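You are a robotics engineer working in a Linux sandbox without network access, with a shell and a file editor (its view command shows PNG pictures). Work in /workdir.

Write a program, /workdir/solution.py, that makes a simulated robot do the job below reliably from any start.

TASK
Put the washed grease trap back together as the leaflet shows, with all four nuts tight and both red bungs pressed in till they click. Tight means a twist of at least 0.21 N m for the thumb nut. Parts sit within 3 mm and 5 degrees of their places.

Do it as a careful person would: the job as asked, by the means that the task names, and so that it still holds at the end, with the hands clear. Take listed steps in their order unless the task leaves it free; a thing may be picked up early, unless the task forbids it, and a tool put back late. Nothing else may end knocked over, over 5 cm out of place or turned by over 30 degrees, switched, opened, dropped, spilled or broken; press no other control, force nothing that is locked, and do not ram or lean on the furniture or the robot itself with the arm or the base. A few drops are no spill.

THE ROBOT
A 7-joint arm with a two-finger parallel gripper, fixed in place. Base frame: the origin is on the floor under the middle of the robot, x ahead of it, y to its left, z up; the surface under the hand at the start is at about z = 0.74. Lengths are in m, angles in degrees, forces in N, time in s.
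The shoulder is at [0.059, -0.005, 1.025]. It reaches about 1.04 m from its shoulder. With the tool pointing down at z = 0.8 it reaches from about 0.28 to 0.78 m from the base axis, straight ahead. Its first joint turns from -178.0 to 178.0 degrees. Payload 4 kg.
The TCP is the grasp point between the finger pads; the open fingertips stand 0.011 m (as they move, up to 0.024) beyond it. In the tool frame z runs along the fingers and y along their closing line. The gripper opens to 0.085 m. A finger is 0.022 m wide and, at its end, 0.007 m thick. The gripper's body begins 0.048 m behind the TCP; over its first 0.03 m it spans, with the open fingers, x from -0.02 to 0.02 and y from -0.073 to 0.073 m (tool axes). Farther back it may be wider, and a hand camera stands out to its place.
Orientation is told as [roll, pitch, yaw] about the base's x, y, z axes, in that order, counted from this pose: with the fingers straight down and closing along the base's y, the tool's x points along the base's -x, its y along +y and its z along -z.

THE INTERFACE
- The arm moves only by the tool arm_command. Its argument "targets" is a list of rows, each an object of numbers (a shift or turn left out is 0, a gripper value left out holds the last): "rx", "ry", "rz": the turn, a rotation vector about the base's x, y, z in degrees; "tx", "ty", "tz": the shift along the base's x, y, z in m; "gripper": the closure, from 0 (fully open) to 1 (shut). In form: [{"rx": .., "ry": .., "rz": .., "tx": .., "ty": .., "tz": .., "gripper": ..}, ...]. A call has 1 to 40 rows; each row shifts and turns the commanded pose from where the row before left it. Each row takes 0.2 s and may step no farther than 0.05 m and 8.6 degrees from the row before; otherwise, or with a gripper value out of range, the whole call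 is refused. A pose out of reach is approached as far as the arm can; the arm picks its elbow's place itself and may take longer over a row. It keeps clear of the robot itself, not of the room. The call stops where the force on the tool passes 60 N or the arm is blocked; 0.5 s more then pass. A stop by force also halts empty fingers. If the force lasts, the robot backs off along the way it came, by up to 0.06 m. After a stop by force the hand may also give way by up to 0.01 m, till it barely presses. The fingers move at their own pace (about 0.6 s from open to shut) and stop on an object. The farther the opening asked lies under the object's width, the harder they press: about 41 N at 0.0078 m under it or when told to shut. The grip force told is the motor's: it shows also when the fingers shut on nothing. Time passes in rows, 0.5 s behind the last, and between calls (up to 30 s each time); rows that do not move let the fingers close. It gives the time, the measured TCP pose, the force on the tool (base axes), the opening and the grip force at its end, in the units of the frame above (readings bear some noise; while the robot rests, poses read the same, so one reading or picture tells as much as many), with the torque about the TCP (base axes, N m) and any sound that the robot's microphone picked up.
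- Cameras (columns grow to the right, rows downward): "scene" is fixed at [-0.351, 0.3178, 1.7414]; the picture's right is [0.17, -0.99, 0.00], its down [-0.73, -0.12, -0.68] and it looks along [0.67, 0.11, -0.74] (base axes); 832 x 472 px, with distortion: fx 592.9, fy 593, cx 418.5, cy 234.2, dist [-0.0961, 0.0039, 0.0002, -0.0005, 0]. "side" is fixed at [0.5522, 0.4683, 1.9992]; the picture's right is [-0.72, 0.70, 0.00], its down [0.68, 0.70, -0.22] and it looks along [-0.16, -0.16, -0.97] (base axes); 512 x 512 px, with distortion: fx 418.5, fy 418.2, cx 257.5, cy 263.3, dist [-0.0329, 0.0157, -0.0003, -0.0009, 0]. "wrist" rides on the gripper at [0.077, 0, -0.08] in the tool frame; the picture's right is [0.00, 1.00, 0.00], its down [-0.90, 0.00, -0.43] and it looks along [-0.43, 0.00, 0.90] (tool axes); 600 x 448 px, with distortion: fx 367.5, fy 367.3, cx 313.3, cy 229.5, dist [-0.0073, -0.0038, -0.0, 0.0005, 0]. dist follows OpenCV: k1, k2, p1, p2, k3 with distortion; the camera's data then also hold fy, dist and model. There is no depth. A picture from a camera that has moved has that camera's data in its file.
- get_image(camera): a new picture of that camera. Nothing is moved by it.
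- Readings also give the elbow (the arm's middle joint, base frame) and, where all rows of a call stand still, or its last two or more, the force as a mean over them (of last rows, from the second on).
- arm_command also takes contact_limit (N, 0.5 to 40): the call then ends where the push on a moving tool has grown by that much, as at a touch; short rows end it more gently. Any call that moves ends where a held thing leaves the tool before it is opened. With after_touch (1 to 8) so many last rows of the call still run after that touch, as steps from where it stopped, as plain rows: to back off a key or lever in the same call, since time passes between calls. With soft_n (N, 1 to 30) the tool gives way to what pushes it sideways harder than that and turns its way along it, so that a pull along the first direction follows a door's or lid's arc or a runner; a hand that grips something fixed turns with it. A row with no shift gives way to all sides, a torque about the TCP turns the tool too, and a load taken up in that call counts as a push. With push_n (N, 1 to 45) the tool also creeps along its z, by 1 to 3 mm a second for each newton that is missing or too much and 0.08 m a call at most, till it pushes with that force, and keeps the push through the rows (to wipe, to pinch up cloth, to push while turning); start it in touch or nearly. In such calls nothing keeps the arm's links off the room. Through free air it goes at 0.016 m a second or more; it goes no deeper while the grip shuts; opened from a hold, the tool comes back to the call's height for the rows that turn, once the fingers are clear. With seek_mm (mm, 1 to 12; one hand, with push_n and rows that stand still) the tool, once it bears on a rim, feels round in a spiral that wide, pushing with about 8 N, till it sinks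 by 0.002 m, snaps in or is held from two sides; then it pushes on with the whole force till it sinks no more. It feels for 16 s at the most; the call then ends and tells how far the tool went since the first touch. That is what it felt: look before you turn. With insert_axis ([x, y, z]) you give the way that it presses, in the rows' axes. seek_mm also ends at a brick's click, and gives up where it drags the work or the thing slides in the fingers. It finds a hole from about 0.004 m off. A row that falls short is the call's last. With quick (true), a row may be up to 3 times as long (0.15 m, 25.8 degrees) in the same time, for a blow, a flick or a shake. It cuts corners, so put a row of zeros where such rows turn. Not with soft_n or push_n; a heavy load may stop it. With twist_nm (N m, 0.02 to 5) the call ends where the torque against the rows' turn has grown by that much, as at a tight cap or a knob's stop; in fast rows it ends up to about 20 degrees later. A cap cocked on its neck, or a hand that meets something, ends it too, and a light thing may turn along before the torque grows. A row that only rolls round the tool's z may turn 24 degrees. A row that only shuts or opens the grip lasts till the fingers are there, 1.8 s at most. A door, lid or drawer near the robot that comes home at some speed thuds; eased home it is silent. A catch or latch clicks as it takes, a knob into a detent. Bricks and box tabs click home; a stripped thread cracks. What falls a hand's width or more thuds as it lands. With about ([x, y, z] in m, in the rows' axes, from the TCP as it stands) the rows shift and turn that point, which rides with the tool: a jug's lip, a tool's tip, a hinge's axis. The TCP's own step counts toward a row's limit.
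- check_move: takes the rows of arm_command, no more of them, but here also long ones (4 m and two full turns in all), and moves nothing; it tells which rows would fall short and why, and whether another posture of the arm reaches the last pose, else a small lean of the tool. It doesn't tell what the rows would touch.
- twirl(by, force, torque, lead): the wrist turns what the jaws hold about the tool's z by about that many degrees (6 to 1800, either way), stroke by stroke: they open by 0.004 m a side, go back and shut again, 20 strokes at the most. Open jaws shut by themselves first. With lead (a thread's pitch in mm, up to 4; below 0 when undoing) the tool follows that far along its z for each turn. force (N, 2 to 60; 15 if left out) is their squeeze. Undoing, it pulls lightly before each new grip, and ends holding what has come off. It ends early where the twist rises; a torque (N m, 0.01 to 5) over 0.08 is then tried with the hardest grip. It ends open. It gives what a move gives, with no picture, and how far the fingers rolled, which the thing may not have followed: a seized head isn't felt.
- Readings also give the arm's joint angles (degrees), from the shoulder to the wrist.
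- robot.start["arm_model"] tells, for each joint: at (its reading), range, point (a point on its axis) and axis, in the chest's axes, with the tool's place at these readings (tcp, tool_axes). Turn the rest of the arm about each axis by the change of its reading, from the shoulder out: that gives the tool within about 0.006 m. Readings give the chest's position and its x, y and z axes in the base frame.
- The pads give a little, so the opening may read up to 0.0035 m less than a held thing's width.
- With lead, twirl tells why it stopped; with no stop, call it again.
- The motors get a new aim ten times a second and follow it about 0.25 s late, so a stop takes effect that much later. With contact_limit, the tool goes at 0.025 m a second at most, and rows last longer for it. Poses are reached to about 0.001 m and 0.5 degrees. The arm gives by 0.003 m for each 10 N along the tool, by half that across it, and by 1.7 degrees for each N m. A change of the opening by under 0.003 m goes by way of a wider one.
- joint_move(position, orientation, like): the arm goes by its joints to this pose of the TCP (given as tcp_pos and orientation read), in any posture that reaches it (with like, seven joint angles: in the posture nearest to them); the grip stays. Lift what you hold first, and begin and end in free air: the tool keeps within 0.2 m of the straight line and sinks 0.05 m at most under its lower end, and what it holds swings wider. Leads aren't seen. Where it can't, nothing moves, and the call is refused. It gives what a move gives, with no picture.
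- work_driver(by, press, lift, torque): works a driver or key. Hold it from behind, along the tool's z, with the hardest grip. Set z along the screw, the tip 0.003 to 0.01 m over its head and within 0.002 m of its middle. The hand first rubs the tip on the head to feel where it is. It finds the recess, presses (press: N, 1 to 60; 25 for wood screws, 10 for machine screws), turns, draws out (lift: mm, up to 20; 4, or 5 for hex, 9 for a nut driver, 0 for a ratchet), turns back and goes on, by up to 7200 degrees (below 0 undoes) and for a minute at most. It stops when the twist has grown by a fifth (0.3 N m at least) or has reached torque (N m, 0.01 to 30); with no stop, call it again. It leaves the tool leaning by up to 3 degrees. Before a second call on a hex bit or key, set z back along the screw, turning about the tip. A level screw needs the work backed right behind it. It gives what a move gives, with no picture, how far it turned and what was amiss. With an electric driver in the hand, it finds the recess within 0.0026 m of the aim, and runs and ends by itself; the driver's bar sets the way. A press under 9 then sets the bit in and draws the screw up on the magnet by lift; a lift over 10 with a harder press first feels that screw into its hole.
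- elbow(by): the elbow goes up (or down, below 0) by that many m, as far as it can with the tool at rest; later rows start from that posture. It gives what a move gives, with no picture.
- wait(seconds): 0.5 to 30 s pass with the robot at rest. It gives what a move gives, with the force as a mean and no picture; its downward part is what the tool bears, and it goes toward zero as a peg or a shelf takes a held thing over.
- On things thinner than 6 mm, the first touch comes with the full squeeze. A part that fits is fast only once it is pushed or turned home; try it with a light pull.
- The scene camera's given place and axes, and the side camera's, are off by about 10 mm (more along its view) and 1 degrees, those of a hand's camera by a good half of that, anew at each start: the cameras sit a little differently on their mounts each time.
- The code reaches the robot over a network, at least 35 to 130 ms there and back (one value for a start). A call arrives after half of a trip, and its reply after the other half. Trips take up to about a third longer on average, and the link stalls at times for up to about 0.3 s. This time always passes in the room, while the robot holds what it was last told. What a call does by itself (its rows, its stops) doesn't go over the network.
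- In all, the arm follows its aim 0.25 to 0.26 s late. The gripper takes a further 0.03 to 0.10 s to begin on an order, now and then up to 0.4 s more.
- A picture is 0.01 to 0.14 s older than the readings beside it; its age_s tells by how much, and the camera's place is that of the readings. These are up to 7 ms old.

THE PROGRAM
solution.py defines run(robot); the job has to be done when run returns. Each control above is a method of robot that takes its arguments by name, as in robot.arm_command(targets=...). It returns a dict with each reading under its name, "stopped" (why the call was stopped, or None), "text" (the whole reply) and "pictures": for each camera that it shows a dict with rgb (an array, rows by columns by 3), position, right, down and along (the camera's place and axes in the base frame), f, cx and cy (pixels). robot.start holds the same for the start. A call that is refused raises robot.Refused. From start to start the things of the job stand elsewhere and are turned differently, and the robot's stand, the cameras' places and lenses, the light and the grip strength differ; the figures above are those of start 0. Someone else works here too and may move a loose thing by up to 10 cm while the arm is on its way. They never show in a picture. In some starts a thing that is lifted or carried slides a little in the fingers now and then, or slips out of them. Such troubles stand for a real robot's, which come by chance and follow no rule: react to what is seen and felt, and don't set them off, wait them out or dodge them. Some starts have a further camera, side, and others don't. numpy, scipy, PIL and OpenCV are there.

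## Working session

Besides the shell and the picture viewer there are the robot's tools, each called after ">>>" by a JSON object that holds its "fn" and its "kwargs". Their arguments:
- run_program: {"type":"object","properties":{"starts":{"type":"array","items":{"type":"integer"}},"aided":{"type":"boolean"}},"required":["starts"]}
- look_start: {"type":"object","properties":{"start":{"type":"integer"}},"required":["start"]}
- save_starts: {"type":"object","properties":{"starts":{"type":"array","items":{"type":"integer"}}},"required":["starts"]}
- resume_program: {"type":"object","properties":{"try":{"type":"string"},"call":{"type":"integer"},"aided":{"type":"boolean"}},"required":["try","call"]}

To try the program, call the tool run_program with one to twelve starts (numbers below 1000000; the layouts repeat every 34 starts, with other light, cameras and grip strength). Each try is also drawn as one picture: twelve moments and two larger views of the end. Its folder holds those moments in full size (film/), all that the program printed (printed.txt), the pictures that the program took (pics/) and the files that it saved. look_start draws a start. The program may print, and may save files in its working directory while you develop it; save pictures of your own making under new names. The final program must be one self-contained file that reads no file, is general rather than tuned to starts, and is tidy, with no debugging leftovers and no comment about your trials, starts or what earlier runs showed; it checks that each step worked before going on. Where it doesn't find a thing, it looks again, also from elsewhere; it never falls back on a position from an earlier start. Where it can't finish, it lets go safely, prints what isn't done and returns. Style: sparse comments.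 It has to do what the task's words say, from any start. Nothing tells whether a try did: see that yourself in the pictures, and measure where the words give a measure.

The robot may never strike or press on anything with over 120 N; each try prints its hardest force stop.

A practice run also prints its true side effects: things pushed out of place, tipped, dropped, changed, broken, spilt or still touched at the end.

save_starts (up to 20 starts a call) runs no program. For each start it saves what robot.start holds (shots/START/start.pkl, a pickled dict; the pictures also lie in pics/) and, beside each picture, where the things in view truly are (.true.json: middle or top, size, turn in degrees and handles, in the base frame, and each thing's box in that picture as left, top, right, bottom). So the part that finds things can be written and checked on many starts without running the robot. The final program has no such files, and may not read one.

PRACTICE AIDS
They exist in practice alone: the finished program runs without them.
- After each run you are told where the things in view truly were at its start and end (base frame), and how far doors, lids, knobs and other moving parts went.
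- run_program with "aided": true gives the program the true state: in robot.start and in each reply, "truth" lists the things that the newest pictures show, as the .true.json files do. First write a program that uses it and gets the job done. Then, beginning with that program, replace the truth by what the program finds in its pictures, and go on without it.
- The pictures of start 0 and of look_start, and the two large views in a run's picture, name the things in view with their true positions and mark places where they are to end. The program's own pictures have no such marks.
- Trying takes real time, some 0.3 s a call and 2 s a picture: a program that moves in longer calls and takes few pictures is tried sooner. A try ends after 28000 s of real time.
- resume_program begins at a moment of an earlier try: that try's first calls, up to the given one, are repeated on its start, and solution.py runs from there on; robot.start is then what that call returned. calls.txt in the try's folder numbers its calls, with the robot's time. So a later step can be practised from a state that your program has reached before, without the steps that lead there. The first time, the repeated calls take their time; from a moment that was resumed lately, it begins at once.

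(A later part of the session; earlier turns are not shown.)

```bash
cd /workdir; cat src/d_arm.py src/e_scene.py
```

```text
# ---------------------------------------------------------------- reach and clearance

UPPER_ARM, FOREARM, HAND = 0.421, 0.314, 0.3095
NEAREST, FARTHEST, CRAMPED = 0.25, 0.731, 0.2
WIDE = 0.085
SIDE_STIFFNESS = 3000


@functools.lru_cache(256)
def hand_balls(gap):
    """The gripper, its camera and the wrist as balls: x, y, z in tool axes and a radius."""
    half, tip = gap / 2, tip_length(gap)
    finger = [(x, half + 0.0037, tip - z, 0.004) for x in (-0.0075, 0, 0.0075) for z in (0.0035, 0.009, 0.016, 0.027)]
    finger += [(x, half + y, tip - 0.0013, 0.0015) for x in (-0.0097, 0.0097) for y in (0.0013, 0.0057)]
    finger += [(0, half + 0.008, tip - 0.015, 0.006), (0, half + 0.01, tip - 0.028, 0.009)]
    for x in (-0.01, 0.01):
        joint, knuckle = np.array([x, half + 0.023, tip - 0.051, 0.01]), np.array([x, 0.058, -0.076, 0.013])
        finger += [(x, half + 0.009, tip - 0.045, 0.0095), (x, 0.045, -0.09, 0.016), *np.linspace(joint, knuckle, 4)]
    body = [(*point, 0.014) for point in circle(8) * 0.026 - Z * 0.078]
    body += [(0, 0, -0.104, 0.04), *[(0, 0, z, 0.048) for z in np.arange(-0.145, -0.34, -0.035)]]
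    body += [(0.083, 0, -0.088, 0.028), (0.06, 0, -0.115, 0.03), (0.05, 0, -0.2, 0.03)]
    body += [(-0.05, y, z, 0.014) for y in (-0.008, 0.008) for z in (-0.094, -0.107, -0.12)]
    body += [(0.055, y, -0.165, 0.03) for y in (-0.025, 0.025)]
    return np.vstack([finger, np.array(finger) * (1, -1, 1, 1), body])


def clearance(poses, balls, things, enough=0.03):
    """For each tool pose, the room between its balls and whatever rises above the lowest of them."""
    poses = np.asarray(poses)
    points = np.einsum("nij,bj->nbi", poses[:, :3, :3], balls[:, :3]) + poses[:, None, :3, 3]
    radii = np.broadcast_to(balls[:, 3], points.shape[:2])
    lowest = (points[..., 2] - radii).min()
    room = np.full(radii.shape, enough)
    low, high = points.min((0, 1)), points.max((0, 1))
    for thing in things:
        if norm(np.clip(thing.place, low, high) - thing.place) > thing.shape.extent + radii.max() + enough:
            continue
        near = norm(points - thing.place) < thing.shape.extent + radii + enough
        if near.any():
            room[near] = np.minimum(room[near], thing.distance(points[near], lowest) - radii[near])
    return room.min(1)


def drawn_back(poses, height):
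    """Tool poses lifted by a height without any move across the pads."""
    across, moved = poses[..., :3, 1], poses.copy()
    way = Z - across * across[..., 2:]
    moved[..., :3, 3] += way / np.maximum(way[..., 2:], 0.5) * height
    return moved


def lean_and_spin(pose):
    axis = np.cross(-Z, pose[:3, 2])
    lean = unit(axis) * np.degrees(np.arctan2(norm(axis), -pose[2, 2]))
    return lean, heading((turn(-lean) @ pose @ FINGERS_DOWN)[:, 0])


# ---------------------------------------------------------------- the arm

class Arm:
    def __init__(self, robot):
        self.robot, self.camera, self.heard = robot, Camera(), ""
        joints = robot.start["arm_model"]["point"]
        self.shoulder = np.add(robot.start["chest position"], [*joints[0][:2], joints[1][2]])
        self.note(robot.start)
        self.aim, self.asked_gap, self.facing = self.pose, self.gap, heading(self.wrist(self.pose))
        self.unload()

    def unload(self):
        self.load, self.foot, self.least_gap = np.zeros((0, 4)), np.zeros(3), -1.0

    def note(self, reading):
        self.reading, self.gap = reading, reading["finger_gap"]
        pose = shift(reading["tcp_pos"])
        pose[:3, :3] = Rotation.from_euler("xyz", reading["orientation"], degrees=True).as_matrix()
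        self.pose = pose @ FINGERS_DOWN
        self.force = np.array(reading.get("mean force", reading["wrist_force"]))
        self.heard += "".join(line for line in reading.get("text", "").splitlines() if line.startswith("heard"))

    def call(self, control, **arguments):
        try:
            return getattr(self.robot, control)(**arguments)
        except self.robot.Refused as refusal:
            self.aim = self.pose
            raise Failed(f"the robot refused {control} ({refusal})") from refusal

    def wrist(self, poses):
        return poses[..., :3, 3] - HAND * poses[..., :3, 2] - self.shoulder

    def posture(self, poses):
        """Stretch of the arm, bend of the wrist and angle of the last joint, with the elbow up."""
        wrist, across, along = self.wrist(poses), poses[..., :3, 1], poses[..., :3, 2]
        stretch, out = norm(wrist), unit(wrist)
        cosine = np.clip((stretch ** 2 + FOREARM ** 2 - UPPER_ARM ** 2) / (2 * stretch * FOREARM), -1, 1)[..., None]
        left = unit(np.cross(Z, out))
        forearm = out * cosine - np.cross(out, left) * np.sqrt(1 - cosine ** 2)
        hinge = unit(np.cross(along, forearm))
        bend = np.arccos(np.clip((forearm * along).sum(-1), -1, 1)) * np.sign(0.3 - (hinge * left).sum(-1))
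        roll = np.arctan2((np.cross(across, hinge) * along).sum(-1), (hinge * across).sum(-1))
        return stretch, np.degrees(bend), np.degrees(roll)

    def strain(self, poses, slack=0.0):
        """How near each pose takes the arm to its limits; infinite beyond them."""
        stretch, bend, roll = self.posture(np.asarray(poses))
        ahead = apply(turn(-Z * self.facing), self.wrist(np.asarray(poses)))
        cosine = np.clip((stretch ** 2 + UPPER_ARM ** 2 - FOREARM ** 2) / (2 * stretch * UPPER_ARM), -1, 1)
        upper_arm = np.degrees(np.arccos(ahead[..., 2] / stretch) - np.arccos(cosine))
        within = (stretch > NEAREST) & (stretch < FARTHEST + slack) & (bend > 15) & (bend < 110) & (np.abs(roll) < 172)
        within &= (norm(ahead[..., :2]) > CRAMPED) & (ahead[..., 0] > 0.03)
        strain = (roll / 140) ** 2 + 3 * (ramp(stretch, 0.7, 0.735) + ramp(stretch, 0.29, 0.25) + ramp(bend, 25, 15)
                                          + ramp(np.abs(roll), 150, 172) + ramp(upper_arm, 16, 6))
        return np.where(within, strain, np.inf)

    def leaned(self, pose):
        """The pose, leaned about the foot of what is held by the few degrees that bring it within reach."""
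        axis, pivot = unit(np.cross(self.wrist(pose), Z)), apply(pose, self.foot)
        for angle in np.arange(0, 8.1, 0.25):
            trial = swing(pivot, axis * angle) @ pose
            if norm(self.wrist(trial)) < FARTHEST + 0.5 * MM:
                break
        return trial

    def drawn_in(self, pose):
        """The pose, shifted level toward or away from the shoulder until the arm can stretch to it."""
        wrist = self.wrist(pose)
        level = np.sqrt(max(np.clip(norm(wrist), NEAREST, FARTHEST) ** 2 - wrist[2] ** 2, CRAMPED ** 2))
        return shift(np.r_[unit(wrist[:2]) * level - wrist[:2], 0]) @ pose

    def blend(self, start, end):
        """Closely spaced poses from start to end that turn the way the last joint allows."""
        (lean, spin), (end_lean, end_spin) = lean_and_spin(start), lean_and_spin(end)
        rolls = [self.posture(pose)[2] for pose in (start, end)]
        for index, pose in enumerate((start, end)):
            if norm(turn_between(pose, self.aim)) < 1:
                rolls[index] = self.reading["joint angles"][6] + wrap(rolls[index] - self.reading["joint angles"][6])
        rough = rolls[1] - rolls[0] + wrap(heading(self.wrist(end)) - heading(self.wrist(start)))
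        by, move = rough + wrap(end_spin - spin - rough), end[:3, 3] - start[:3, 3]
        count = int(max(norm(move) / 0.025, np.hypot(by, norm(end_lean - lean)) / 7.5)) + 1
        return [self.drawn_in(shift(start[:3, 3] + move * t) @ turn(lean + (end_lean - lean) * t)
                              @ turn(Z * (spin + by * t)) @ FINGERS_DOWN) for t in np.arange(1, count + 1) / count]

    def follow(self, poses, gap=None, rest=0, step=0.03, **limits):
        """Goes through the poses; returns why it stopped early, or None."""
        start, rows = self.aim, []
        for pose in map(self.leaned, poses):
            change = np.r_[pose[:3, 3] - self.aim[:3, 3], turn_between(self.aim, pose)]
            count = int(max(norm(change[:3]) / step, norm(change[3:]) / 8.4)) + 1
            rows += [dict(zip(("tx", "ty", "tz", "rx", "ry", "rz"), (change / count).tolist()))] * count
            start, self.aim = self.aim, pose
        rows += [{}] * rest
        if gap is not None and abs(gap - self.asked_gap) > 3.1 * MM:
            rows = [{**(rows or [{}])[0], "gripper": float(np.clip(1 - gap / WIDE, 0, 1))}] + rows[1:]
            self.asked_gap = gap
        for begin in range(0, len(rows), 40):
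            self.note(self.call("arm_command", targets=rows[begin:begin + 40], **limits))
            trace(self, rows[begin:begin + 40], limits)  #DBG
            stop, text = self.reading["stopped"], self.reading["text"]
            if "now the measured" in text or "push_n" in limits:
                self.aim = self.pose
            elif stop:
                line = self.aim[:3, 3] - start[:3, 3]
                share = (self.pose[:3, 3] - start[:3, 3]) @ line / (line @ line + 1e-12)
                twist = turn_between(start, self.aim) * np.clip(share, 0, 1)
                self.aim = shift(line * share) @ swing(start[:3, 3], twist) @ start
                self.trim(0)
            elif "out of reach" in text:
                far = norm((self.pose - self.aim)[:3, 3]) > 4 * MM or norm(turn_between(self.pose, self.aim)) > 3
                stop, self.aim = "it fell short" if far else None, self.pose
            if self.gap < self.least_gap:
                raise Slipped("it slipped out of the fingers")
            if stop:
                return stop
        if rest >= 2 and norm(self.force[:2]) < 1.5:
            self.trim(0.5)
        return None

    def trim(self, share):
        """Moves the kept idea of the commanded pose toward the measured one."""
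        foot = apply(self.aim, self.foot)
        miss, twist = apply(self.pose, self.foot) - foot, turn_between(self.aim, self.pose)
        if norm(miss) > 4 * MM or norm(twist) > 2:
            self.aim = self.pose
        else:
            self.aim = shift(miss * share) @ swing(foot, twist * share / 2) @ self.aim

    def feel(self, pose, limit=5, rest=1):
        """Goes to a pose gently; true if something is touched on the way."""
        return bool(self.follow([pose], rest=rest, contact_limit=limit))

    def settle(self, pose):
        """Goes to a pose gently and works off the joints' play; true if something is touched."""
        for _ in range(5):
            if self.feel(pose, 4, 2):
                return True
            miss = apply(self.pose, self.foot) - apply(pose, self.foot)
            if norm(miss[:2]) < 0.45 * MM or norm(self.force[:2]) > 1.5:
                break
            self.trim(0.5)
        return False

    def relax(self):
        """Gives way to a sideways push until it is gone."""
        for _ in range(5):
            self.rest()
            if norm(self.force[:2]) < 1.5:
                break
            self.follow([shift(self.force * (1, 1, 0) / SIDE_STIFFNESS) @ self.aim])

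    def set_gap(self, gap):
        self.follow([], gap)

    def rest(self):
        self.note(self.call("wait", seconds=0.5))

    def bears(self, weight):
        if -self.force[2] > weight - 1:
            self.rest()
        return -self.force[2] > weight

    def raise_elbow(self):
        if abs(self.reading["joint angles"][2]) > 45:
            self.note(self.call("elbow", by=0.3))
            self.trim(0.5)
        if abs(self.reading["joint angles"][2]) > 80:
            self.unwind()

    def unwind(self):
        """Brings the arm by its joints into a plain posture high over the table."""
        self.follow([self.drawn_in(raised(self.aim, max(0.0, 1.15 - self.aim[2, 3])))])
        if self.pose[2, 3] > 1.05:
            home = apply(stand(*self.shoulder[:2], 1.15, self.facing), X * 0.42)
            self.note(self.call("joint_move", position=home.tolist(), orientation=[0, 0, float(wrap(self.facing + 180))],
                                like=[float(self.facing), 10, 0, 80, 0, 90, 0]))
            log("NOTE unwound", self.reading["joint angles"])  #DBG
            self.aim = self.pose

    def look(self):
        view = View(self.call("get_image", camera="wrist")["pictures"]["wrist"], self.camera, self.pose, self.gap)
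        keep(self, view)  #DBG
        return view


# ---------------------------------------------------------------- what stands where

PARTS = {LID: 1, BASKET: 1, ORANGE: 1, BLUE: 1, BLACK: 1, BELL: 1, CARTRIDGE: 1, STANDPIPE: 1, BUNG: 2, NUT: 4, COLLAR: 4}
SIGHT = unit(np.array([-0.33, 0, 0.94]))
FAIR, SURE = 0.52, 0.62
REVERSIBLE = (STANDPIPE, COLLAR)


class Scene:
    def __init__(self, arm):
        self.arm = arm
        self.bench = self.tank = self.last_view = None
        self.fixtures, self.loose, self.mounted = [], [], []

    def things(self, *but):
        known = [self.tank, *self.fixtures, *self.loose, *self.mounted]
        return [thing for thing in known if thing and thing not in but]

    def parts(self, shape):
        return [thing for thing in self.loose if thing.shape is shape]

    def screens(self):
        return [thing for thing in self.things() if thing.spans()[1].max() > TABLE + 0.08]

    def top(self):
        return next((thing for thing in self.mounted if thing.shape is LID), self.tank)

    def look(self):
        self.last_view = self.arm.look()
        return self.last_view

    # ------------------------------------------------------------ getting about

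    def routes(self, goal):
        start = self.arm.aim
        yield [start, goal]
        for detour, rise in itertools.product((False, True), (0.03, 0.06, 0.1, 0.15, 0.2, 0.26, 0.33, 0.4)):
            level = min(start[2, 3], goal[2, 3]) + rise
            ends = [self.arm.drawn_in(raised(pose, max(0.0, level - pose[2, 3]))) for pose in (start, goal)]
            if detour:
                hub = shift([*apply(self.bench.pose, X * 0.15)[:2], level])
                ends.insert(1, hub @ tool_axes(heading(hub[:3, 3] - self.arm.shoulder) + 180))
            yield [start, *ends, goal]

    def route(self, goal, gap):
        """The first way that keeps well clear of everything, or else the clearest that does not touch."""
        balls = np.vstack([hand_balls(gap), hand_balls(self.arm.gap), self.arm.load])
        best, most = None, 5 * MM
        for corners in self.routes(goal):
            path = [pose for a, b in zip(corners, corners[1:]) if not np.allclose(a, b)
                    for pose in (*self.arm.blend(a, b), b)] or [goal]
            bend = self.arm.posture(np.array(path))[1]
            if bend.min() > 8 and bend.max() < 114:
                between = [shift((b[:3, 3] - a[:3, 3]) / 2) @ a for a, b in zip([self.arm.aim, *path], path)]
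                room = clearance([self.arm.aim, *between, *path], balls, self.things())
                if room.min() >= min(0.016, room[0], room[-1]) - 2 * MM:
                    return path
< truncated lines 300-415 >
... / MM)  #DBG
        self.tank.pose = self.tank.pose @ turn(Z * 180 * np.argmax(ends))
        return score > 0.55 and max(ends) > 0.4

    def find_leaflet(self, views):
        sweep, found = Sweep(views, self.bench.pose @ shift(X * 0.62), (0.2, 0.45), 2 * MM, 2), []
        for height in LEAFLET_RULES[1:]:
            rule = apply(LEAFLET_LEAN, X * height * MM)
            for pose in sweep.best(RULE, rule[2], 2, range(-30, 31)):
                face = Sweep(views, pose @ shift(-rule) @ LEAFLET_LEAN, (0.3, 0.4), 2 * MM, 2)
                found += face.find(LEAFLET, [0], [self.tank], 1, [0])
        log("leaflet", [score for _, score in found])  #DBG
        return [thing for thing, _ in sorted(found, key=second, reverse=True)[:1]]

    def find_trays(self, views):
        """Finds the three trays: the best candidates, one of each size, that do not overlap."""
        patches = [(self.bench.pose @ shift(X * 0.3), (0.36, 0.66))]
        patches += [(stand(*lid.place[:2], TABLE), (0.27, 0.27)) for lid in self.parts(LID)]
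        sweeps = [Sweep(views, patch, half, 2 * MM, 2, self.things(self.bench)) for patch, half in patches]
        found = [[[], *([pair] for sweep in sweeps for pair in sweep.find(shape, [0], self.things(), 5))]
                 for shape in TRAYS]

        def worth(pairs):
            apart = all(norm(a.place - b.place) > 0.15 for (a, _), (b, _) in itertools.combinations(pairs, 2))
            return apart * sum(score - 0.35 for _, score in pairs)

        for tray, score in max((sum(choice, []) for choice in itertools.product(*found)), key=worth):
            log("tray", TRAYS.index(tray.shape), tray.place, score)  #DBG
            self.fixtures.append(Thing(tray.shape, raised(tray.pose, self.tank.place[2] - tray.place[2])))

    def survey(self):
        bearing = self.arm.facing = self.table_bearing()
        views = self.overview(bearing)
        self.arm.camera.balance(views)
        for _ in range(3):
            for view in views:
                view.mask_fingers(25)
            sweep = Sweep(views, stand(0, 0, TABLE, bearing) @ shift(X * 0.5), (0.55, 0.85), 2.5 * MM, 2)
            benches = [fit(Thing(BENCH, pose), views, freedom(pose[:3, 3], (10, 10, 0), Z), reaches=(16, 10, 6))
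                       for pose in sweep.best(BENCH, 0, 3, range(-25, 26))]
            if not benches:
                raise Failed("the table is not to be seen")
            self.bench, self.tank = benches[0][0], self.find_tank(sweep)
            self.fixtures = [self.bench]
            views += self.circle_tank()
            for view in views:
                view.mask_fingers(25)
            if self.gauge(views):
                break
        else:
            raise Failed("the tank could not be measured")
        benches = [fit(bench, views, freedom(bench.place, (10, 10, 0), Z), [self.tank], (10, 5, 3)) for bench, _ in benches]
        self.bench.pose = max(benches, key=second)[0].pose
        log("bench", [score for _, score in benches], self.bench.place, heading(self.bench.pose[:, 0]))  #DBG
        self.arm.facing = heading(self.bench.pose[:, 0])
        self.fixtures += self.find_leaflet(views)
        self.take_stock(views)
        self.find_trays(views)

    # ------------------------------------------------------------ finding the parts

    def trays(self):
        return [thing for thing in self.fixtures if thing.shape in TRAYS]

    def floors(self):
        """What loose parts may lie on, and how high that is over the table."""
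        inside = RIM + 3 if self.top().shape is LID else 7
        return [(self.top(), inside * MM), *((tray, 4 * MM) for tray in self.trays())]

    def floor_under(self, point):
        table = self.tank.place[2]
        return table + max([0] + [height for thing, height in self.floors() if table + height < point[2]
                                  and thing.distance(np.r_[point[:2], table + height - 1.5 * MM]) < 0])

    def missing(self, shape):
        return PARTS[shape] - sum(thing.shape is shape for thing in self.loose + self.mounted)

    def table_cells(self):
        cells = apply(self.bench.pose, grid(np.arange(0.01, 0.62, 0.03), np.arange(-0.57, 0.58, 0.03), [0.012]))
        cells = cells[norm(cells - self.arm.shoulder) < 0.98]
        for thing in self.things(*self.trays()):
            cells = cells[thing.distance(cells) > 0.008]
        return cells

    def sweep(self, big, views, patch, half):
        return Sweep(views, patch, half, 2 * MM, 2) if big else Sweep(views, patch, half, screens=self.screens())

    def spot_parts(self, shapes, views, patch, half, least):
        """Notes the missing parts that the views show standing upright."""
        for big in (True, False):
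            sweep = self.sweep(big, views, patch, half)
            for shape in (shape for shape in shapes if bool(shape.period) == big and self.missing(shape)):
                lifts = np.array((16, 10) if shape is LID else (4,) if big else (0, 4)) * MM
                for thing, score in sweep.find(shape, lifts, self.things(), self.missing(shape)):
                    log("spot", shape.name, thing.middle, slant(thing.pose), score, thing)  #DBG
                    if score > least:
                        self.loose.append(thing)

    def take_stock(self, views):
        """Looks over the whole table, into ever more corners, until no part is missing."""
        cells = self.table_cells()
        for _ in range(12):
            self.spot_parts(PARTS, views, self.bench.pose @ shift(X * 0.32), (0.38, 0.66), FAIR)
            if not any(map(self.missing, PARTS)):
                return
            self.explore(cells, views)

    def likeliest(self, shape, poses, views, perches):
        """The best supported part among rough poses, favouring those that rest on a floor or a perch."""
        def footing(thing):
            floors = [perch[2] for perch in perches if norm(perch - thing.place) < 0.01]
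            gap = np.abs(np.subtract([self.floor_under(thing.middle), *floors], thing.bottom)).min()
            return 1.0 if shape.period else 0.75 + 0.25 * ramp(gap, 3.5 * MM, 1.3 * MM)

        thing, score = (sift(shape, poses, views, self.things(), footing) + [(None, 0.0)])[0]
        if thing and shape in REVERSIBLE and slant(thing.pose) > 90:
            thing.pose = thing.pose @ reversal(shape)
        log("likeliest", shape.name, len(views), score, *((thing.middle, slant(thing.pose), thing) if thing else ()))  #DBG
        return thing, score

    def examine(self, shape, spot, views, hunches, perches):
        """The round part that lies anyhow near a spot, as seen closely and from more sides while in doubt."""
        spot = np.r_[spot[:2], self.floor_under(spot)]
        points = spot + (circle(6) + Z) * shape.extent / 2
        views = [view for view in views if norm(view.pose[:3, 3] - spot) < 0.36
                 and view.shows(points, self.screens()).mean() > 0.8][-3:]
        for count, least in enumerate((SURE, FAIR, 0.45)):
            for _ in range(max(2 - len(views), min(count, 1))):
                self.explore(points, views, 0.2 + shape.extent / 2)
            if len(views) < 2:
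                break
            poses = [*hunches, *tumbles(shape, views, spot, self.things())]
            thing, score = self.likeliest(shape, poses, views, perches)
            if score > least:
                return thing
            if score < 0.3:
                break
            hunches = [thing.pose]
        return None

    def suspects(self, shape, views, patch, half):
        """Spots on the table or the fitted lid where something unknown lies, the plainest first."""
        sweep, spots = Sweep(views, patch, half, 3 * MM, screens=self.things()), []
        for height in (0, RIM * MM)[:1 + (self.top().shape is LID)]:
            spots += [(spot, weight) for spot, weight in sweep.strays(shape, height + 9 * MM)
                      if weight > 0.45 and spot[2] - self.floor_under(spot) < 0.02
                      and self.bench.distance(np.r_[spot[:2], TABLE - 0.02]) < 0]
        return [spot for spot, _ in sorted(spots, key=second, reverse=True)]

    def search(self, shape, cells, rounds, hunches=(), perches=()):
        """Looks over the cells from ever new sides; true once one more part of the shape is found."""
        local = apply(inverse(self.bench.pose), cells) * (1, 1, 0)
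        patch, half = self.bench.pose @ shift((local.min(0) + local.max(0)) / 2), np.ptp(local, axis=0)[:2] / 2 + 0.2
        lifts = {0, *(height for _, height in self.floors()), *(perch[2] - TABLE for perch in perches)}
        views, tried = [], []
        for count in range(rounds):
            for _ in range(2):
                self.explore(cells, views, 0.25 + shape.extent / 2)
            if not views:
                break
            self.review(views)
            self.spot_parts([other for other in PARTS if other is not shape], views, patch, half, SURE)
            sweep = self.sweep(shape.period, views, patch, half - 0.15 + shape.extent)
            poses = itertools.chain(hunches, *(sweep.best(shape, lift, 7) for lift in lifts))
            thing, score = self.likeliest(shape, poses, views, perches)
            if shape.period and score > (FAIR if count else SURE):
                self.loose.append(thing)
                return True
            spots = [] if shape.period else [(spot, []) for spot in self.suspects(shape, views, patch, half)]
            if not shape.period and score > 0.4:
                spots.insert(0, (thing.middle, [thing.pose]))
            for spot, poses in spots:
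                if len(tried) < 3 * (count + 1) and all(norm(spot - old) > shape.extent / 2 + 0.01 for old in tried):
                    tried.append(spot)
                    log("examine", spot)  #DBG
                    thing = self.examine(shape, spot, views, poses, perches)
                    if thing:
                        self.loose.append(thing)
                        return True
        return False

    def find_again(self, thing, perches=()):
        """Forgets where a part was and looks for it near by."""
        log("find again", thing.shape.name)  #DBG
        self.loose = [other for other in self.loose if other is not thing]
        cells = thing.middle + np.vstack([circle(3) * 0.01, circle(8) * 0.04, circle(8) * 0.1, circle(8) * 0.15])
        cells[:, 2] = [self.floor_under(cell + Z) + 0.015 for cell in cells]
        self.search(thing.shape, cells, 3, [thing.pose], perches)

    def track_trays(self, views, reaches):
        for tray in self.trays():
            others = self.things(tray)
            seen, score = fit(tray, views, freedom(tray.place, (3, 3, 0), Z), others, reaches)
            if score > max(0.5, support(tray, views, others) + 0.03):
                log("tray moved", (seen.place - tray.place) / MM, score)  #DBG
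                tray.pose = seen.pose

    def review(self, views):
        """Brings the trays and the small loose parts up to date, forgetting those that are plainly gone."""
        for reaches in ((40, 24, 12, 6, 3), (8, 4, 3)):
            self.track_trays(views, reaches)
        for thing in list(self.loose):
            near = [view for view in views if norm(view.pose[:3, 3] - thing.middle) < 0.45]
            if not thing.shape.period and len(sights_of(thing, near, self.things(thing))) > 1:
                seen, score = fit(thing, near, freedom(thing.place, (3, 3, 0)), self.things(thing), (8, 4))
                thing.pose = seen.pose
                if score < 0.33:
                    log("NOTE gone", thing.shape.name, thing.place, score)  #DBG
                    self.loose.remove(thing)

    def refine(self, thing, views):
        """The thing as the views show it, standing on what is under it, or None if it is no longer there."""
        others, level = self.things(thing), np.delete(leeway(thing), 2, axis=1)
        seen, _ = fit(thing, views, leeway(thing) if thing.shape.period else level, others, (8, 4))
        drop = seen.bottom - self.floor_under(seen.middle)
        if thing.shape is not LID and abs(drop) < 3 * MM:
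            seen, _ = fit(Thing(seen.shape, raised(seen.pose, -drop)), views, level, others)
        score = support(seen, views[-1:], others) * (0.4 + 0.6 * colour_share(seen, views, others, 0.8))
        log("refine", thing.shape.name, (seen.place - thing.place) / MM, slant(seen.pose), score, seen)  #DBG
        return seen if score > (0.4 if len(views) == 1 else 0.3) else None

    def confirm(self, thing, views, needed=1):
        """Whether a part sits at its pose, as judged from at least so many views."""
        for _ in range(4):
            seen, score = fit(thing, views, leeway(thing, 0.4), self.things())
            score *= 0.4 + 0.6 * colour_share(seen, views, self.things(), 0.8)
            log("CHECK", thing.shape.name, (seen.place - thing.place) / MM, slant(seen.pose), score, seen)  #DBG
            if len(views) >= needed and score > 0.4 and norm(seen.place - thing.place) < 2.8 * MM and slant(seen.pose) < 4:
                return True
            self.explore(apply(thing.pose, thing.shape.edges[::4, :3]), views, 0.2 + thing.shape.extent)
        return False

    def move_tank(self, change):
        for thing in (self.tank, *self.mounted):
            thing.pose = change @ thing.pose

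    def track_tank(self, views, screens=(), reaches=(8, 4, 3)):
        """Follows the tank if the views show that it has shifted; false if they do not show it where it was."""
        top = self.top()
        others = [*self.things(top), *screens]
        seen, score = fit(top, views, freedom(top.place, (2, 2, 0), (0, 0, 0.7)), others, reaches)
        change = seen.pose @ inverse(top.pose)
        studs = apply(self.tank.pose, np.c_[STUDS, np.zeros(4)] * MM)
        moved = norm(apply(change, studs) - studs).max()
        log("track", (seen.place - top.place)[:2] / MM, moved / MM, score, support(top, views, others))  #DBG
        if score > 0.45 and moved > 1.3 * MM and score > support(top, views, others) + 0.04:
            self.move_tank(change)
        return score > 0.45

    def find_tank_again(self):
        top, views = self.top(), []
        rim = apply(self.tank.pose, grid((-0.2, 0, 0.2), (-0.1, 0.1), [RIM * MM]))
        for count in range(6):
            self.explore(rim, views, 0.33)
            if count and views:
                sweep = Sweep(views, top.pose, (0.33, 0.3), 2 * MM, 2)
                fits = [fit(Thing(top.shape, pose), views, freedom(pose[:3, 3], (4, 4, 0), 2 * Z), (), (8, 4, 3))
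                        for pose in [top.pose, *sweep.best(top.shape, 0, 3, range(-60, 61, 2))]]
                seen, score = max(fits, key=second)
                log("tank again", (seen.place - top.place) / MM, [pair[1] for pair in fits])  #DBG
                if score > 0.64 - 0.04 * count:
                    return self.move_tank(seen.pose @ inverse(top.pose))
        raise Failed("the tank is not to be seen")
```

```bash
cd /workdir; sed -n 42,178p src/e_scene.py
```

```text
                ends.insert(1, hub @ tool_axes(heading(hub[:3, 3] - self.arm.shoulder) + 180))
            yield [start, *ends, goal]

    def route(self, goal, gap):
        """The first way that keeps well clear of everything, or else the clearest that does not touch."""
        balls = np.vstack([hand_balls(gap), hand_balls(self.arm.gap), self.arm.load])
        best, most = None, 5 * MM
        for corners in self.routes(goal):
            path = [pose for a, b in zip(corners, corners[1:]) if not np.allclose(a, b)
                    for pose in (*self.arm.blend(a, b), b)] or [goal]
            bend = self.arm.posture(np.array(path))[1]
            if bend.min() > 8 and bend.max() < 114:
                between = [shift((b[:3, 3] - a[:3, 3]) / 2) @ a for a, b in zip([self.arm.aim, *path], path)]
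                room = clearance([self.arm.aim, *between, *path], balls, self.things())
                if room.min() >= min(0.016, room[0], room[-1]) - 2 * MM:
                    return path
                if room.min() > most:
                    best, most = path, room.min()
        return best

    def travel(self, goal, gap=None):
        arm = self.arm
        arm.raise_elbow()
        for attempt in range(3):
            path = self.route(arm.leaned(goal), arm.gap if gap is None else gap)
            if path is None:
                raise Failed("there is no clear way")
            stop = arm.follow(path, gap, rest=2)
            if not stop:
                return
            if attempt or "force" not in stop:
                arm.unwind()
        raise Failed(f"the arm was stopped ({stop})")

    # ------------------------------------------------------------ choosing views

    def viewpoint(self, target, distance, yaw, tilt):
        mount = inverse(self.last_view.tool) @ self.last_view.pose
        return shift(target) @ tool_axes(yaw, tilt) @ shift(-SIGHT * distance - mount[:3, 3])

    def sightings(self, tool, points, screens):
        """Which points the camera would see from a tool pose, and from which directions."""
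        view = self.last_view
        eye = (tool @ inverse(view.tool) @ view.pose)[:3, 3]
        seen = view.shows(apply(view.tool @ inverse(tool), points), ())
        for thing in screens:
            if seen.any():
                seen[seen] = ~thing.hides(points[seen], eye)
        return seen * ramp(norm(eye - points), 0.75, 0.3) * unit(eye - points)[:, 2], unit(eye - points)

    def explore(self, points, views, distance=0.3):
        """Adds the view that shows most of the points that the views so far show poorly."""
        screens = self.screens()
        past = [self.sightings(view.tool, points, screens) for view in views]
        need = np.prod([np.ones(len(points))] + [1 - 0.75 * worth for worth, _ in past], axis=0)
        targets, left = [need @ points / need.sum()], need.copy()
        for _ in range(4 if np.ptp(points, axis=0).max() > 0.1 else 0):
            targets.append(points[left.argmax()])
            left *= ramp(norm(points - targets[-1]), 0.05, 0.2)
        poses = np.array([self.viewpoint(target, distance + back, yaw, tilt) for target in targets
                          for back, yaw, tilt in grid((0, 0.1), range(0, 360, 30), (-45, -25, -5, 15))])
        poses = poses[self.arm.strain(poses) < 2.5]
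        if len(poses):
            poses = poses[clearance(poses, np.vstack([hand_balls(WIDE), self.arm.load]), self.things()) > 0.02]

        def gain(pose):
            worth, sight = self.sightings(pose, points, screens)
            for old_worth, old_sight in past:
                worth = worth * np.where(old_worth > 0, ramp(norm(sight - old_sight), -0.05, 0.35), 1)
            return worth @ need * (1 - norm(turn_between(self.arm.aim, pose)) / 600)

        for pose in sorted((pose for pose in poses if pose[2, 3] > TABLE + 0.15), key=gain, reverse=True)[:6]:
            try:
                self.travel(pose, None if len(self.arm.load) else WIDE)
            except Failed:
                continue
            views.append(self.look())
            return

    # ------------------------------------------------------------ the first survey

    def table_bearing(self):
        """Where the green trays lie, as seen from the shoulder."""
        view = View(self.arm.robot.start["pictures"]["scene"], Camera(), self.arm.pose, self.arm.gap)
        rgb = view.rgb + 4
        green = (rgb[..., 1] > 1.15 * np.maximum(rgb[..., 0], rgb[..., 2])) & (rgb[..., 1] > 45)
        rows, columns = np.nonzero(cv2.erode(green.astype(np.uint8), np.ones((3, 3))))
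        rays = np.c_[columns, rows, np.ones(len(rows))] @ (view.pose[:3, :3] @ np.linalg.inv(view.lens)).T
        spots = view.pose[:3, 3] + rays * (TABLE - view.pose[2, 3]) / rays[:, 2:] - self.arm.shoulder
        spots = spots[norm(spots) < 1.1]
        if len(spots) < 200:
            return heading(self.arm.pose[:3, 3] - self.arm.shoulder)
        return np.percentile(heading(spots.T), [3, 97]).mean()

    def overview(self, bearing):
        stops = [(-30, 60), (0, 60), (30, 60), (30, 300), (0, 300), (-30, 300)]
        self.arm.follow([raised(self.arm.aim, max(0.0, 1.15 - self.arm.aim[2, 3]))], WIDE)
        views = []
        for side, yaw in stops[::-1 if self.arm.reading["joint angles"][6] > 0 else 1]:
            self.travel(stand(*self.arm.shoulder[:2], 1.19, bearing + side) @ shift(X * 0.42) @ tool_axes(yaw))
            views.append(self.look())
        return views

    def circle_tank(self):
        target, views = apply(self.tank.pose, Z * RIM * MM), []
        stops = [(315, 10), (215, -40), (180, -45), (145, -40), (45, 10)]
        for yaw, tilt in stops[::1 if self.arm.reading["joint angles"][6] > 0 else -1]:
            yaw += heading(target - self.arm.shoulder)
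            poses = [self.viewpoint(target, 0.33, yaw, tilt + more) for more in sorted(range(-24, 25, 4), key=abs)]
            pose = next((pose for pose in poses if self.arm.strain(pose) < 2.5), poses[0])
            self.travel(self.arm.drawn_in(raised(pose, max(0.0, 1.05 - pose[2, 3]))), WIDE)
            views.append(self.look())
        return views

    def find_tank(self, sweep):
        tanks = [Thing(TANK, pose) for pose in sweep.best(TANK, 0, 3)]
        tanks = [tank for tank in tanks if colour_share(tank, sweep.views) > 0.3]
        if not tanks:
            raise Failed("the tank is not to be seen")
        return tanks[0]

    def gauge(self, views):
        """Settles the camera's seat, the tank's pose and which end of the tank is which."""
        camera, trials = self.arm.camera, []
        for slide in (0, -0.028, 0.028):
            camera.offset = np.eye(4)
            trials.append((*calibrate(Thing(TANK, self.tank.pose @ shift(X * slide)), views), camera.offset))
        self.tank, score, camera.offset = max(trials, key=second)
        for view in views:
            view.mask_fingers()
        ends = [support(Thing(FITTINGS, self.tank.pose @ turn(Z * yaw)), views, [self.tank]) for yaw in (0, 180)]
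        log("gauge", score, ends, self.tank.place, camera.offset[:3, 3] / MM)  #DBG
        self.tank.pose = self.tank.pose @ turn(Z * 180 * np.argmax(ends))
        return score > 0.55 and max(ends) > 0.4

    def find_leaflet(self, views):
        sweep, found = Sweep(views, self.bench.pose @ shift(X * 0.62), (0.2, 0.45), 2 * MM, 2), []
```

```bash
cd /workdir; sed -n 1,260p src/f_hand.py
```

```text
# ---------------------------------------------------------------- ways to hold the parts

TILTS = (0, -8, 8, -16, 16, -24, 24, -32, 32, -40, 40, -48, -56)
SPARES = (18 * MM, 7 * MM)
LET_GO = 5 * MM
SQUEEZE = 9 * MM
HOME = 2.5 * MM


def leaning(tilt):
    return abs(tilt) * (0.2 if tilt > 0 else 0.12)


class Hold:
    """Where the pads meet a part (mm): its width there, the band of heights that bears and the fingertips' heights."""

    def __init__(self, width, band, tips, yaw=0, slides=(0,), rolls=(0,)):
        self.width, self.band, self.tips = width * MM, np.array(band) * MM, np.array(tips) * MM
        self.yaw, self.slides, self.rolls = yaw, np.array(slides) * MM, rolls

    def grasp(self, tilt, tip, slide=0.0, roll=0.0):
        """The tool's pose in the part's frame, with the bearing patch of the pads on the part's axis."""
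        axes = tool_axes(0, tilt, roll)
        pad = apply(axes, grid(np.linspace(-11, 11, 12) * MM, [0], tip_length(self.width) - np.arange(37) * MM))
        lift = tip - pad[:, 2].min()
        patch = pad[(pad[:, 2] + lift >= self.band[0]) & (pad[:, 2] + lift <= self.band[1])].mean(0)
        return turn(Z * self.yaw) @ shift((slide - patch[0], -patch[1], lift)) @ axes

    def weakness(self, grasp):
        """The cost of bearing on only a short length of a round part, allowing for a miss of 2 mm."""
        x, _, z = apply(inverse(grasp), grid((-2 * MM, 2 * MM), [0], np.arange(*self.band, 0.25 * MM))).T
        bite = 0.25 * ((np.abs(x) < 11 * MM) & (z < tip_length(self.width))).reshape(2, -1).sum(1).min()
        return 5 * max(0.0, 7 - bite) if bite >= 3 else np.inf


PLATE_SLIDES, SMALL_SLIDES = (0, -20, 20, -40, 40), (0, -3, 3, -6, 6)
HOLDS = {
    STANDPIPE: Hold(31.7, (30, 66), (40, 48)),
    CARTRIDGE: Hold(25, (72, 88), (66,)),
    BELL: Hold(15.6, (44, 66), (46.5,)),
    ORANGE: Hold(4, (0, 102), (74, 82), 90, PLATE_SLIDES),
    BLUE: Hold(4, (0, 102), (82, 88), 90),
    BLACK: Hold(4, (78, 102), (82, 88), 90, PLATE_SLIDES),
    BASKET: Hold(5.8, (94, 100), (80,), 90, rolls=(0, -15, 15, -30, 30)),
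    LID: Hold(9.4, (34, 43), (20,), rolls=(0, -15, 15, -30, 30)),
    COLLAR: Hold(17.5, (0, 9), (1.3,), slides=SMALL_SLIDES),
    NUT: Hold(27.5, (4, 15), (1.8, 5, 9), slides=SMALL_SLIDES),
    BUNG: Hold(31.3, (9, 21), (8.5, 11, 15), slides=SMALL_SLIDES),
}
SQUAT = (COLLAR, NUT, BUNG)
FALLEN_HOLDS = {**HOLDS, BELL: Hold(54.6, (4, 44), ()), CARTRIDGE: Hold(24.2, (2, 82), ()),
                STANDPIPE: Hold(31.7, (2, 66), ())}
SELF_RIGHTING = {COLLAR: 35, NUT: 30, BUNG: 22, BELL: 18}
FALLEN = 20


@functools.lru_cache(None)
def grasps_for(shape, angle):
    """Grasps for an upright part, or to set a fallen one down tipped by an angle; each with its cost, in order."""
    if angle is None:
        hold = HOLDS[shape]
        grasps = [(leaning(tilt) + 0.2 * abs(roll) + (0.6 * abs(slide) + tip - hold.tips[0]) / MM,
                   hold.grasp(tilt, tip, slide, roll))
                  for tilt, tip, slide, roll in grid(TILTS, hold.tips, hold.slides, hold.rolls)]
    else:
        hold = FALLEN_HOLDS[shape]
        highest, tip = max(hold.band.mean(), hold.band[1] - 0.016), tip_length(hold.width)
        grasps = [(leaning(tilt) + 0.6 * abs(x) + 0.3 * (12 - depth) + 300 * (highest - height),
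                   shift(Z * height) @ turn(-Y * angle) @ tool_axes(0, tilt) @ shift((x * MM, 0, depth * MM - tip)))
                  for tilt, x, depth, height in grid(TILTS, (0, -4, 4, -8, 8)[:5 if shape in SQUAT else 1],
                                                     (1, 3, 5, 8, 12), np.arange(highest, hold.band[0], -0.01))]
        room = clearance([grasp for _, grasp in grasps], hand_balls(hold.width + 4 * MM), [Thing(shape, np.eye(4))])
        grasps = itertools.compress(grasps, room > 0)
    grasps = [(cost + (0 if shape.period else hold.weakness(grasp)), grasp) for cost, grasp in grasps]
    return sorted((pair for pair in grasps if np.isfinite(pair[0])), key=first)


@functools.lru_cache(None)
def spins(shape):
    return np.array([turn(Z * yaw) for yaw in range(0, 360, shape.period or 10)])


def crowding(room):
    return np.where(room > 0, 30 * ramp(room, 8 * MM, 0) ** 2 + 3 * ramp(room, 0.02, 0), np.inf)


class Seat:
    """Where a part belongs (mm, in its base's frame) and at which heights above that it may catch on the way down."""

    def __init__(self, shape, base, x, y, z, gates, mark=None, angle=None):
        self.shape, self.base, self.mark, self.angle = shape, base, mark, angle
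        self.hold = (HOLDS if angle is None else FALLEN_HOLDS)[shape]
        self.rests = spins(shape) if angle is None else spins(shape)[::2] @ resting(shape, angle)
        self.local, self.gates = shift(np.array([x, y, z]) * MM), np.array(gates) * MM

    @property
    def pose(self):
        return self.base.pose @ self.local

    @property
    def targets(self):
        return self.pose @ self.rests

    @property
    def hover(self):
        return self.gates[0] + 12 * MM

    @property
    def perches(self):
        return [apply(self.pose, Z * height) for height in (0, *self.gates)]

    def miss(self, thing):
        return thing.place - self.pose[:3, 3]


Plan = collections.namedtuple("Plan", "cost thing pose seat grasp opening drag", defaults=(np.inf, *[None] * 6))


def nudges_for(seat):
    """Small shifts to try, nearest first, where a part catches on its way in."""
    if seat.shape in (ORANGE, BLUE, BLACK):
        steps = [(x, y, yaw) for size in (1, 2) for x, y, yaw in
                 size * np.array([(0, 1.8, 0), (0, -1.8, 0), (2, 0, 0), (-2, 0, 0), (0, 0, 1.5), (0, 0, -1.5)])]
    else:
        size = 1.2 if seat.mark or seat.shape is LID else 2
        steps = [*circle(6) * size, *circle(12) * 2 * size]
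        if seat.shape is LID:
            steps[6:6] = [(*step[:2], yaw) for step in (0 * X, *circle(4) * size) for yaw in (-0.5, 0.5)]
    return seat.pose @ [stand(x * MM, y * MM, 0, yaw) for x, y, yaw in [0 * X, *steps]] @ inverse(seat.pose)


# ---------------------------------------------------------------- picking and placing

class Hand:
    def __init__(self, scene):
        self.scene, self.arm = scene, scene.arm
        self.shape = self.hold = self.grip = self.trace = self.origin = self.dropped = None
        self.misses = []

    def costs(self, poses, heights, balls, things, lenience=MM, lift=raised):
        """How awkward it is to come down to each tool pose; infinite where it cannot be done."""
        top = lift(poses, max(heights))
        cost = self.arm.strain(poses, 5 * lenience) + self.arm.strain(top, 0.045) / 2
        cost += np.maximum(norm(self.arm.wrist(top)) - FARTHEST, 0) / lenience
        fine = np.isfinite(cost)
        if fine.any():
            path = np.concatenate([lift(poses[fine], height) for height in heights])
            cost[fine] += crowding(clearance(path, balls, things, 0.02).reshape(len(heights), -1).min(0))
        return cost

    def distrust(self, poses):
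        """The cost of being like a grasp that has just failed."""
        return sum(12 * ramp(norm(poses[:, :3, 0] - miss[:3, 0]) + 20 * norm(poses[:, :3, 3] - miss[:3, 3]), 0.9, 0.2)
                   for miss in self.misses)

    def placing_costs(self, seat, grasp):
        poses = seat.targets @ grasp
        balls = hand_balls(seat.hold.width + 2 * LET_GO * (seat.shape is NUT))
        heights = np.linspace(0, seat.hover, int(seat.hover / 0.03) + 2)
        cost = self.costs(poses, heights, balls, self.scene.things(), 2.5 * MM if seat.shape.period else MM)
        if seat.shape is NUT and seat.mark:
            room = np.array([turning_room(cost, index) for index in range(len(cost))])
            cost = np.where(room >= 50, 1500 / (np.minimum(room, 240) + 1), np.inf)
        return poses, cost

    def plan_move(self, thing, seat, toll, best):
        """The best grasp both to take a thing and to seat it, if with the toll that beats the best plan so far."""
        width, others, twins = seat.hold.width, self.scene.things(thing), thing.pose @ spins(thing.shape)
        if thing.shape in REVERSIBLE and seat.angle is not None:
            twins = np.vstack([twins, twins @ reversal(thing.shape)])
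        for oddness, grasp in grasps_for(thing.shape, seat.angle):
            rise = twins[:, 2] @ grasp
            fine = (rise[:, 2] < -0.45) & (np.abs(rise[:, 1]) < 0.6)
            fine &= rise[:, 3] + rise[:, 2] * tip_length(width) - np.abs(rise[:, 0]) * 0.01 > thing.bottom
            poses, skew, placing = twins[fine], 20 * np.abs(rise[fine, 1]) * (not thing.shape.period), None
            for extra, spare in zip((0, 4), SPARES):
                base = toll + oddness + extra + (placing or 0)
                if base >= best.cost or not len(poses):
                    break
                balls = np.vstack([hand_balls(width + spare), hand_balls(width)])
                cost = self.costs(poses @ grasp, (0, 0.012, 0.035, 0.06), balls, others, MM, drawn_back)
                cost += base + skew + self.distrust(poses @ grasp)
                if cost.min() < best.cost and placing is None:
                    placing = self.placing_costs(seat, grasp)[1].min()
                    cost += placing
                if cost.min() < best.cost:
                    best = Plan(cost.min(), thing, poses[cost.argmin()], seat, grasp, width + spare)
        return best

    def rightable(self, seat, others):
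        """For each way to lay a part on a spot, whether the hand then has room to lean toward its top."""
        poses = np.array([shift(apply(target, Z * seat.hold.band.mean())) @ tool_axes(heading(target[:, 2]), -45)
                          for target in seat.targets]) @ shift(-Z * 0.02)
        return self.costs(poses, (0, 0.06), hand_balls(seat.hold.width + SPARES[0]), others) < 12

    def plan_detour(self, thing, toll, best):
        """A move to a free spot, on which a fallen part is also turned toward upright."""
        angles = [None]
        if slant(thing.pose) > FALLEN:
            angles = {0, SELF_RIGHTING.get(thing.shape, 0), 90, 132 if thing.shape is BELL else 180}
            angles = sorted({wrap(side * angle) for angle in angles for side in (1, -1)
                             if angle < slant(thing.pose) + 30}, key=abs)
        for angle, spot in itertools.product(angles, self.free_spots(thing)):
            seat = Seat(thing.shape, spot, 0, 0, 0, [20], angle=angle)
            if abs(angle or 0) == 90:
                seat.rests = seat.rests[self.rightable(seat, self.scene.things(thing))]
            if len(seat.rests):
                best = self.plan_move(thing, seat, toll + 10 + 0.7 * abs(angle or 0), best)
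        return best

    def plan_drag(self, thing, seat, toll, best):
        """A slide of a small part into the open, under the shut fingers, after which it can be taken."""
        others = self.scene.things(thing)
        steps, table = circle(16) * 0.022, inverse(self.scene.bench.pose)
        paths = thing.middle + steps[:, None] * np.linspace(0, 1, 6)[:, None]
        low, high = (np.min([other.distance(paths + Z * rise, thing.bottom + 2 * MM + rise) for other in others], axis=0)
                     for rise in (0, 0.05))
        radius = thing.shape.solids[:, 3].max()
        free = (low.min(1) > np.minimum(low[:, 0] - MM, radius)) & (apply(table, paths[:, -1])[:, 0] > radius + 5 * MM)
        room = np.minimum(low[:, -1], 0.035) + 0.5 * np.minimum(high[:, -1], 0.08)
        for step in steps[free][np.argsort(-room[free])][:4:3]:
            moved, bound = Thing(thing.shape, shift(step) @ thing.pose), Plan(best.cost)
            after = self.plan_detour(moved, toll + 12, self.plan_move(moved, seat, 12, bound))
            if after.thing or np.isinf(best.cost):
                pose = self.fingertip_pose(np.r_[thing.middle[:2], thing.spans()[1].max()] + step / 8, others, step)
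                if pose is not None:
                    best = Plan(min(after.cost, 500), thing, grasp=pose, drag=step)
        return best

    def plan(self, parts, seat, drags=0):
        """The next move toward getting one of the parts onto the seat."""
        best, toll = Plan(), np.inf
        for oddness, grasp in grasps_for(seat.shape, None):
            if oddness < toll:
                toll = min(toll, oddness + self.placing_costs(seat, grasp)[1].min())
        for thing in parts:
            if slant(thing.pose) < FALLEN or thing.shape.period:
                best = self.plan_move(thing, seat, 0, best)
        for thing in parts:
            if best.cost > toll + 10 and not thing.shape.period:
                best = self.plan_detour(thing, toll, best)
            if best.cost > toll + 12 + 10 * drags and thing.shape in SQUAT:
                best = self.plan_drag(thing, seat, toll, best)
        if not best.thing:
            raise Failed("the hand cannot get at it")
        return best

    def fingertip_pose(self, point, others, step=0 * X):
        """The tool's pose with the shut fingers' end on a point, from where they can also move by a step."""
        options = []
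        for tilt in TILTS:
            end = X * 0.01 * np.sign(tilt) + Z * tip_length(0)
            poses = shift(point) @ spins(BUNG) @ tool_axes(0, tilt) @ shift(-end)
            cost = sum(self.costs(shift(way) @ poses, (3 * MM, 0.03), hand_balls(0), others) for way in (0 * X, step))
            options.append((cost.min() + 2 * leaning(tilt), poses[cost.argmin()]))
        cost, pose = min(options, key=first)
        return pose if np.isfinite(cost) else None

    def drag(self, pose, step):
        arm = self.arm
```

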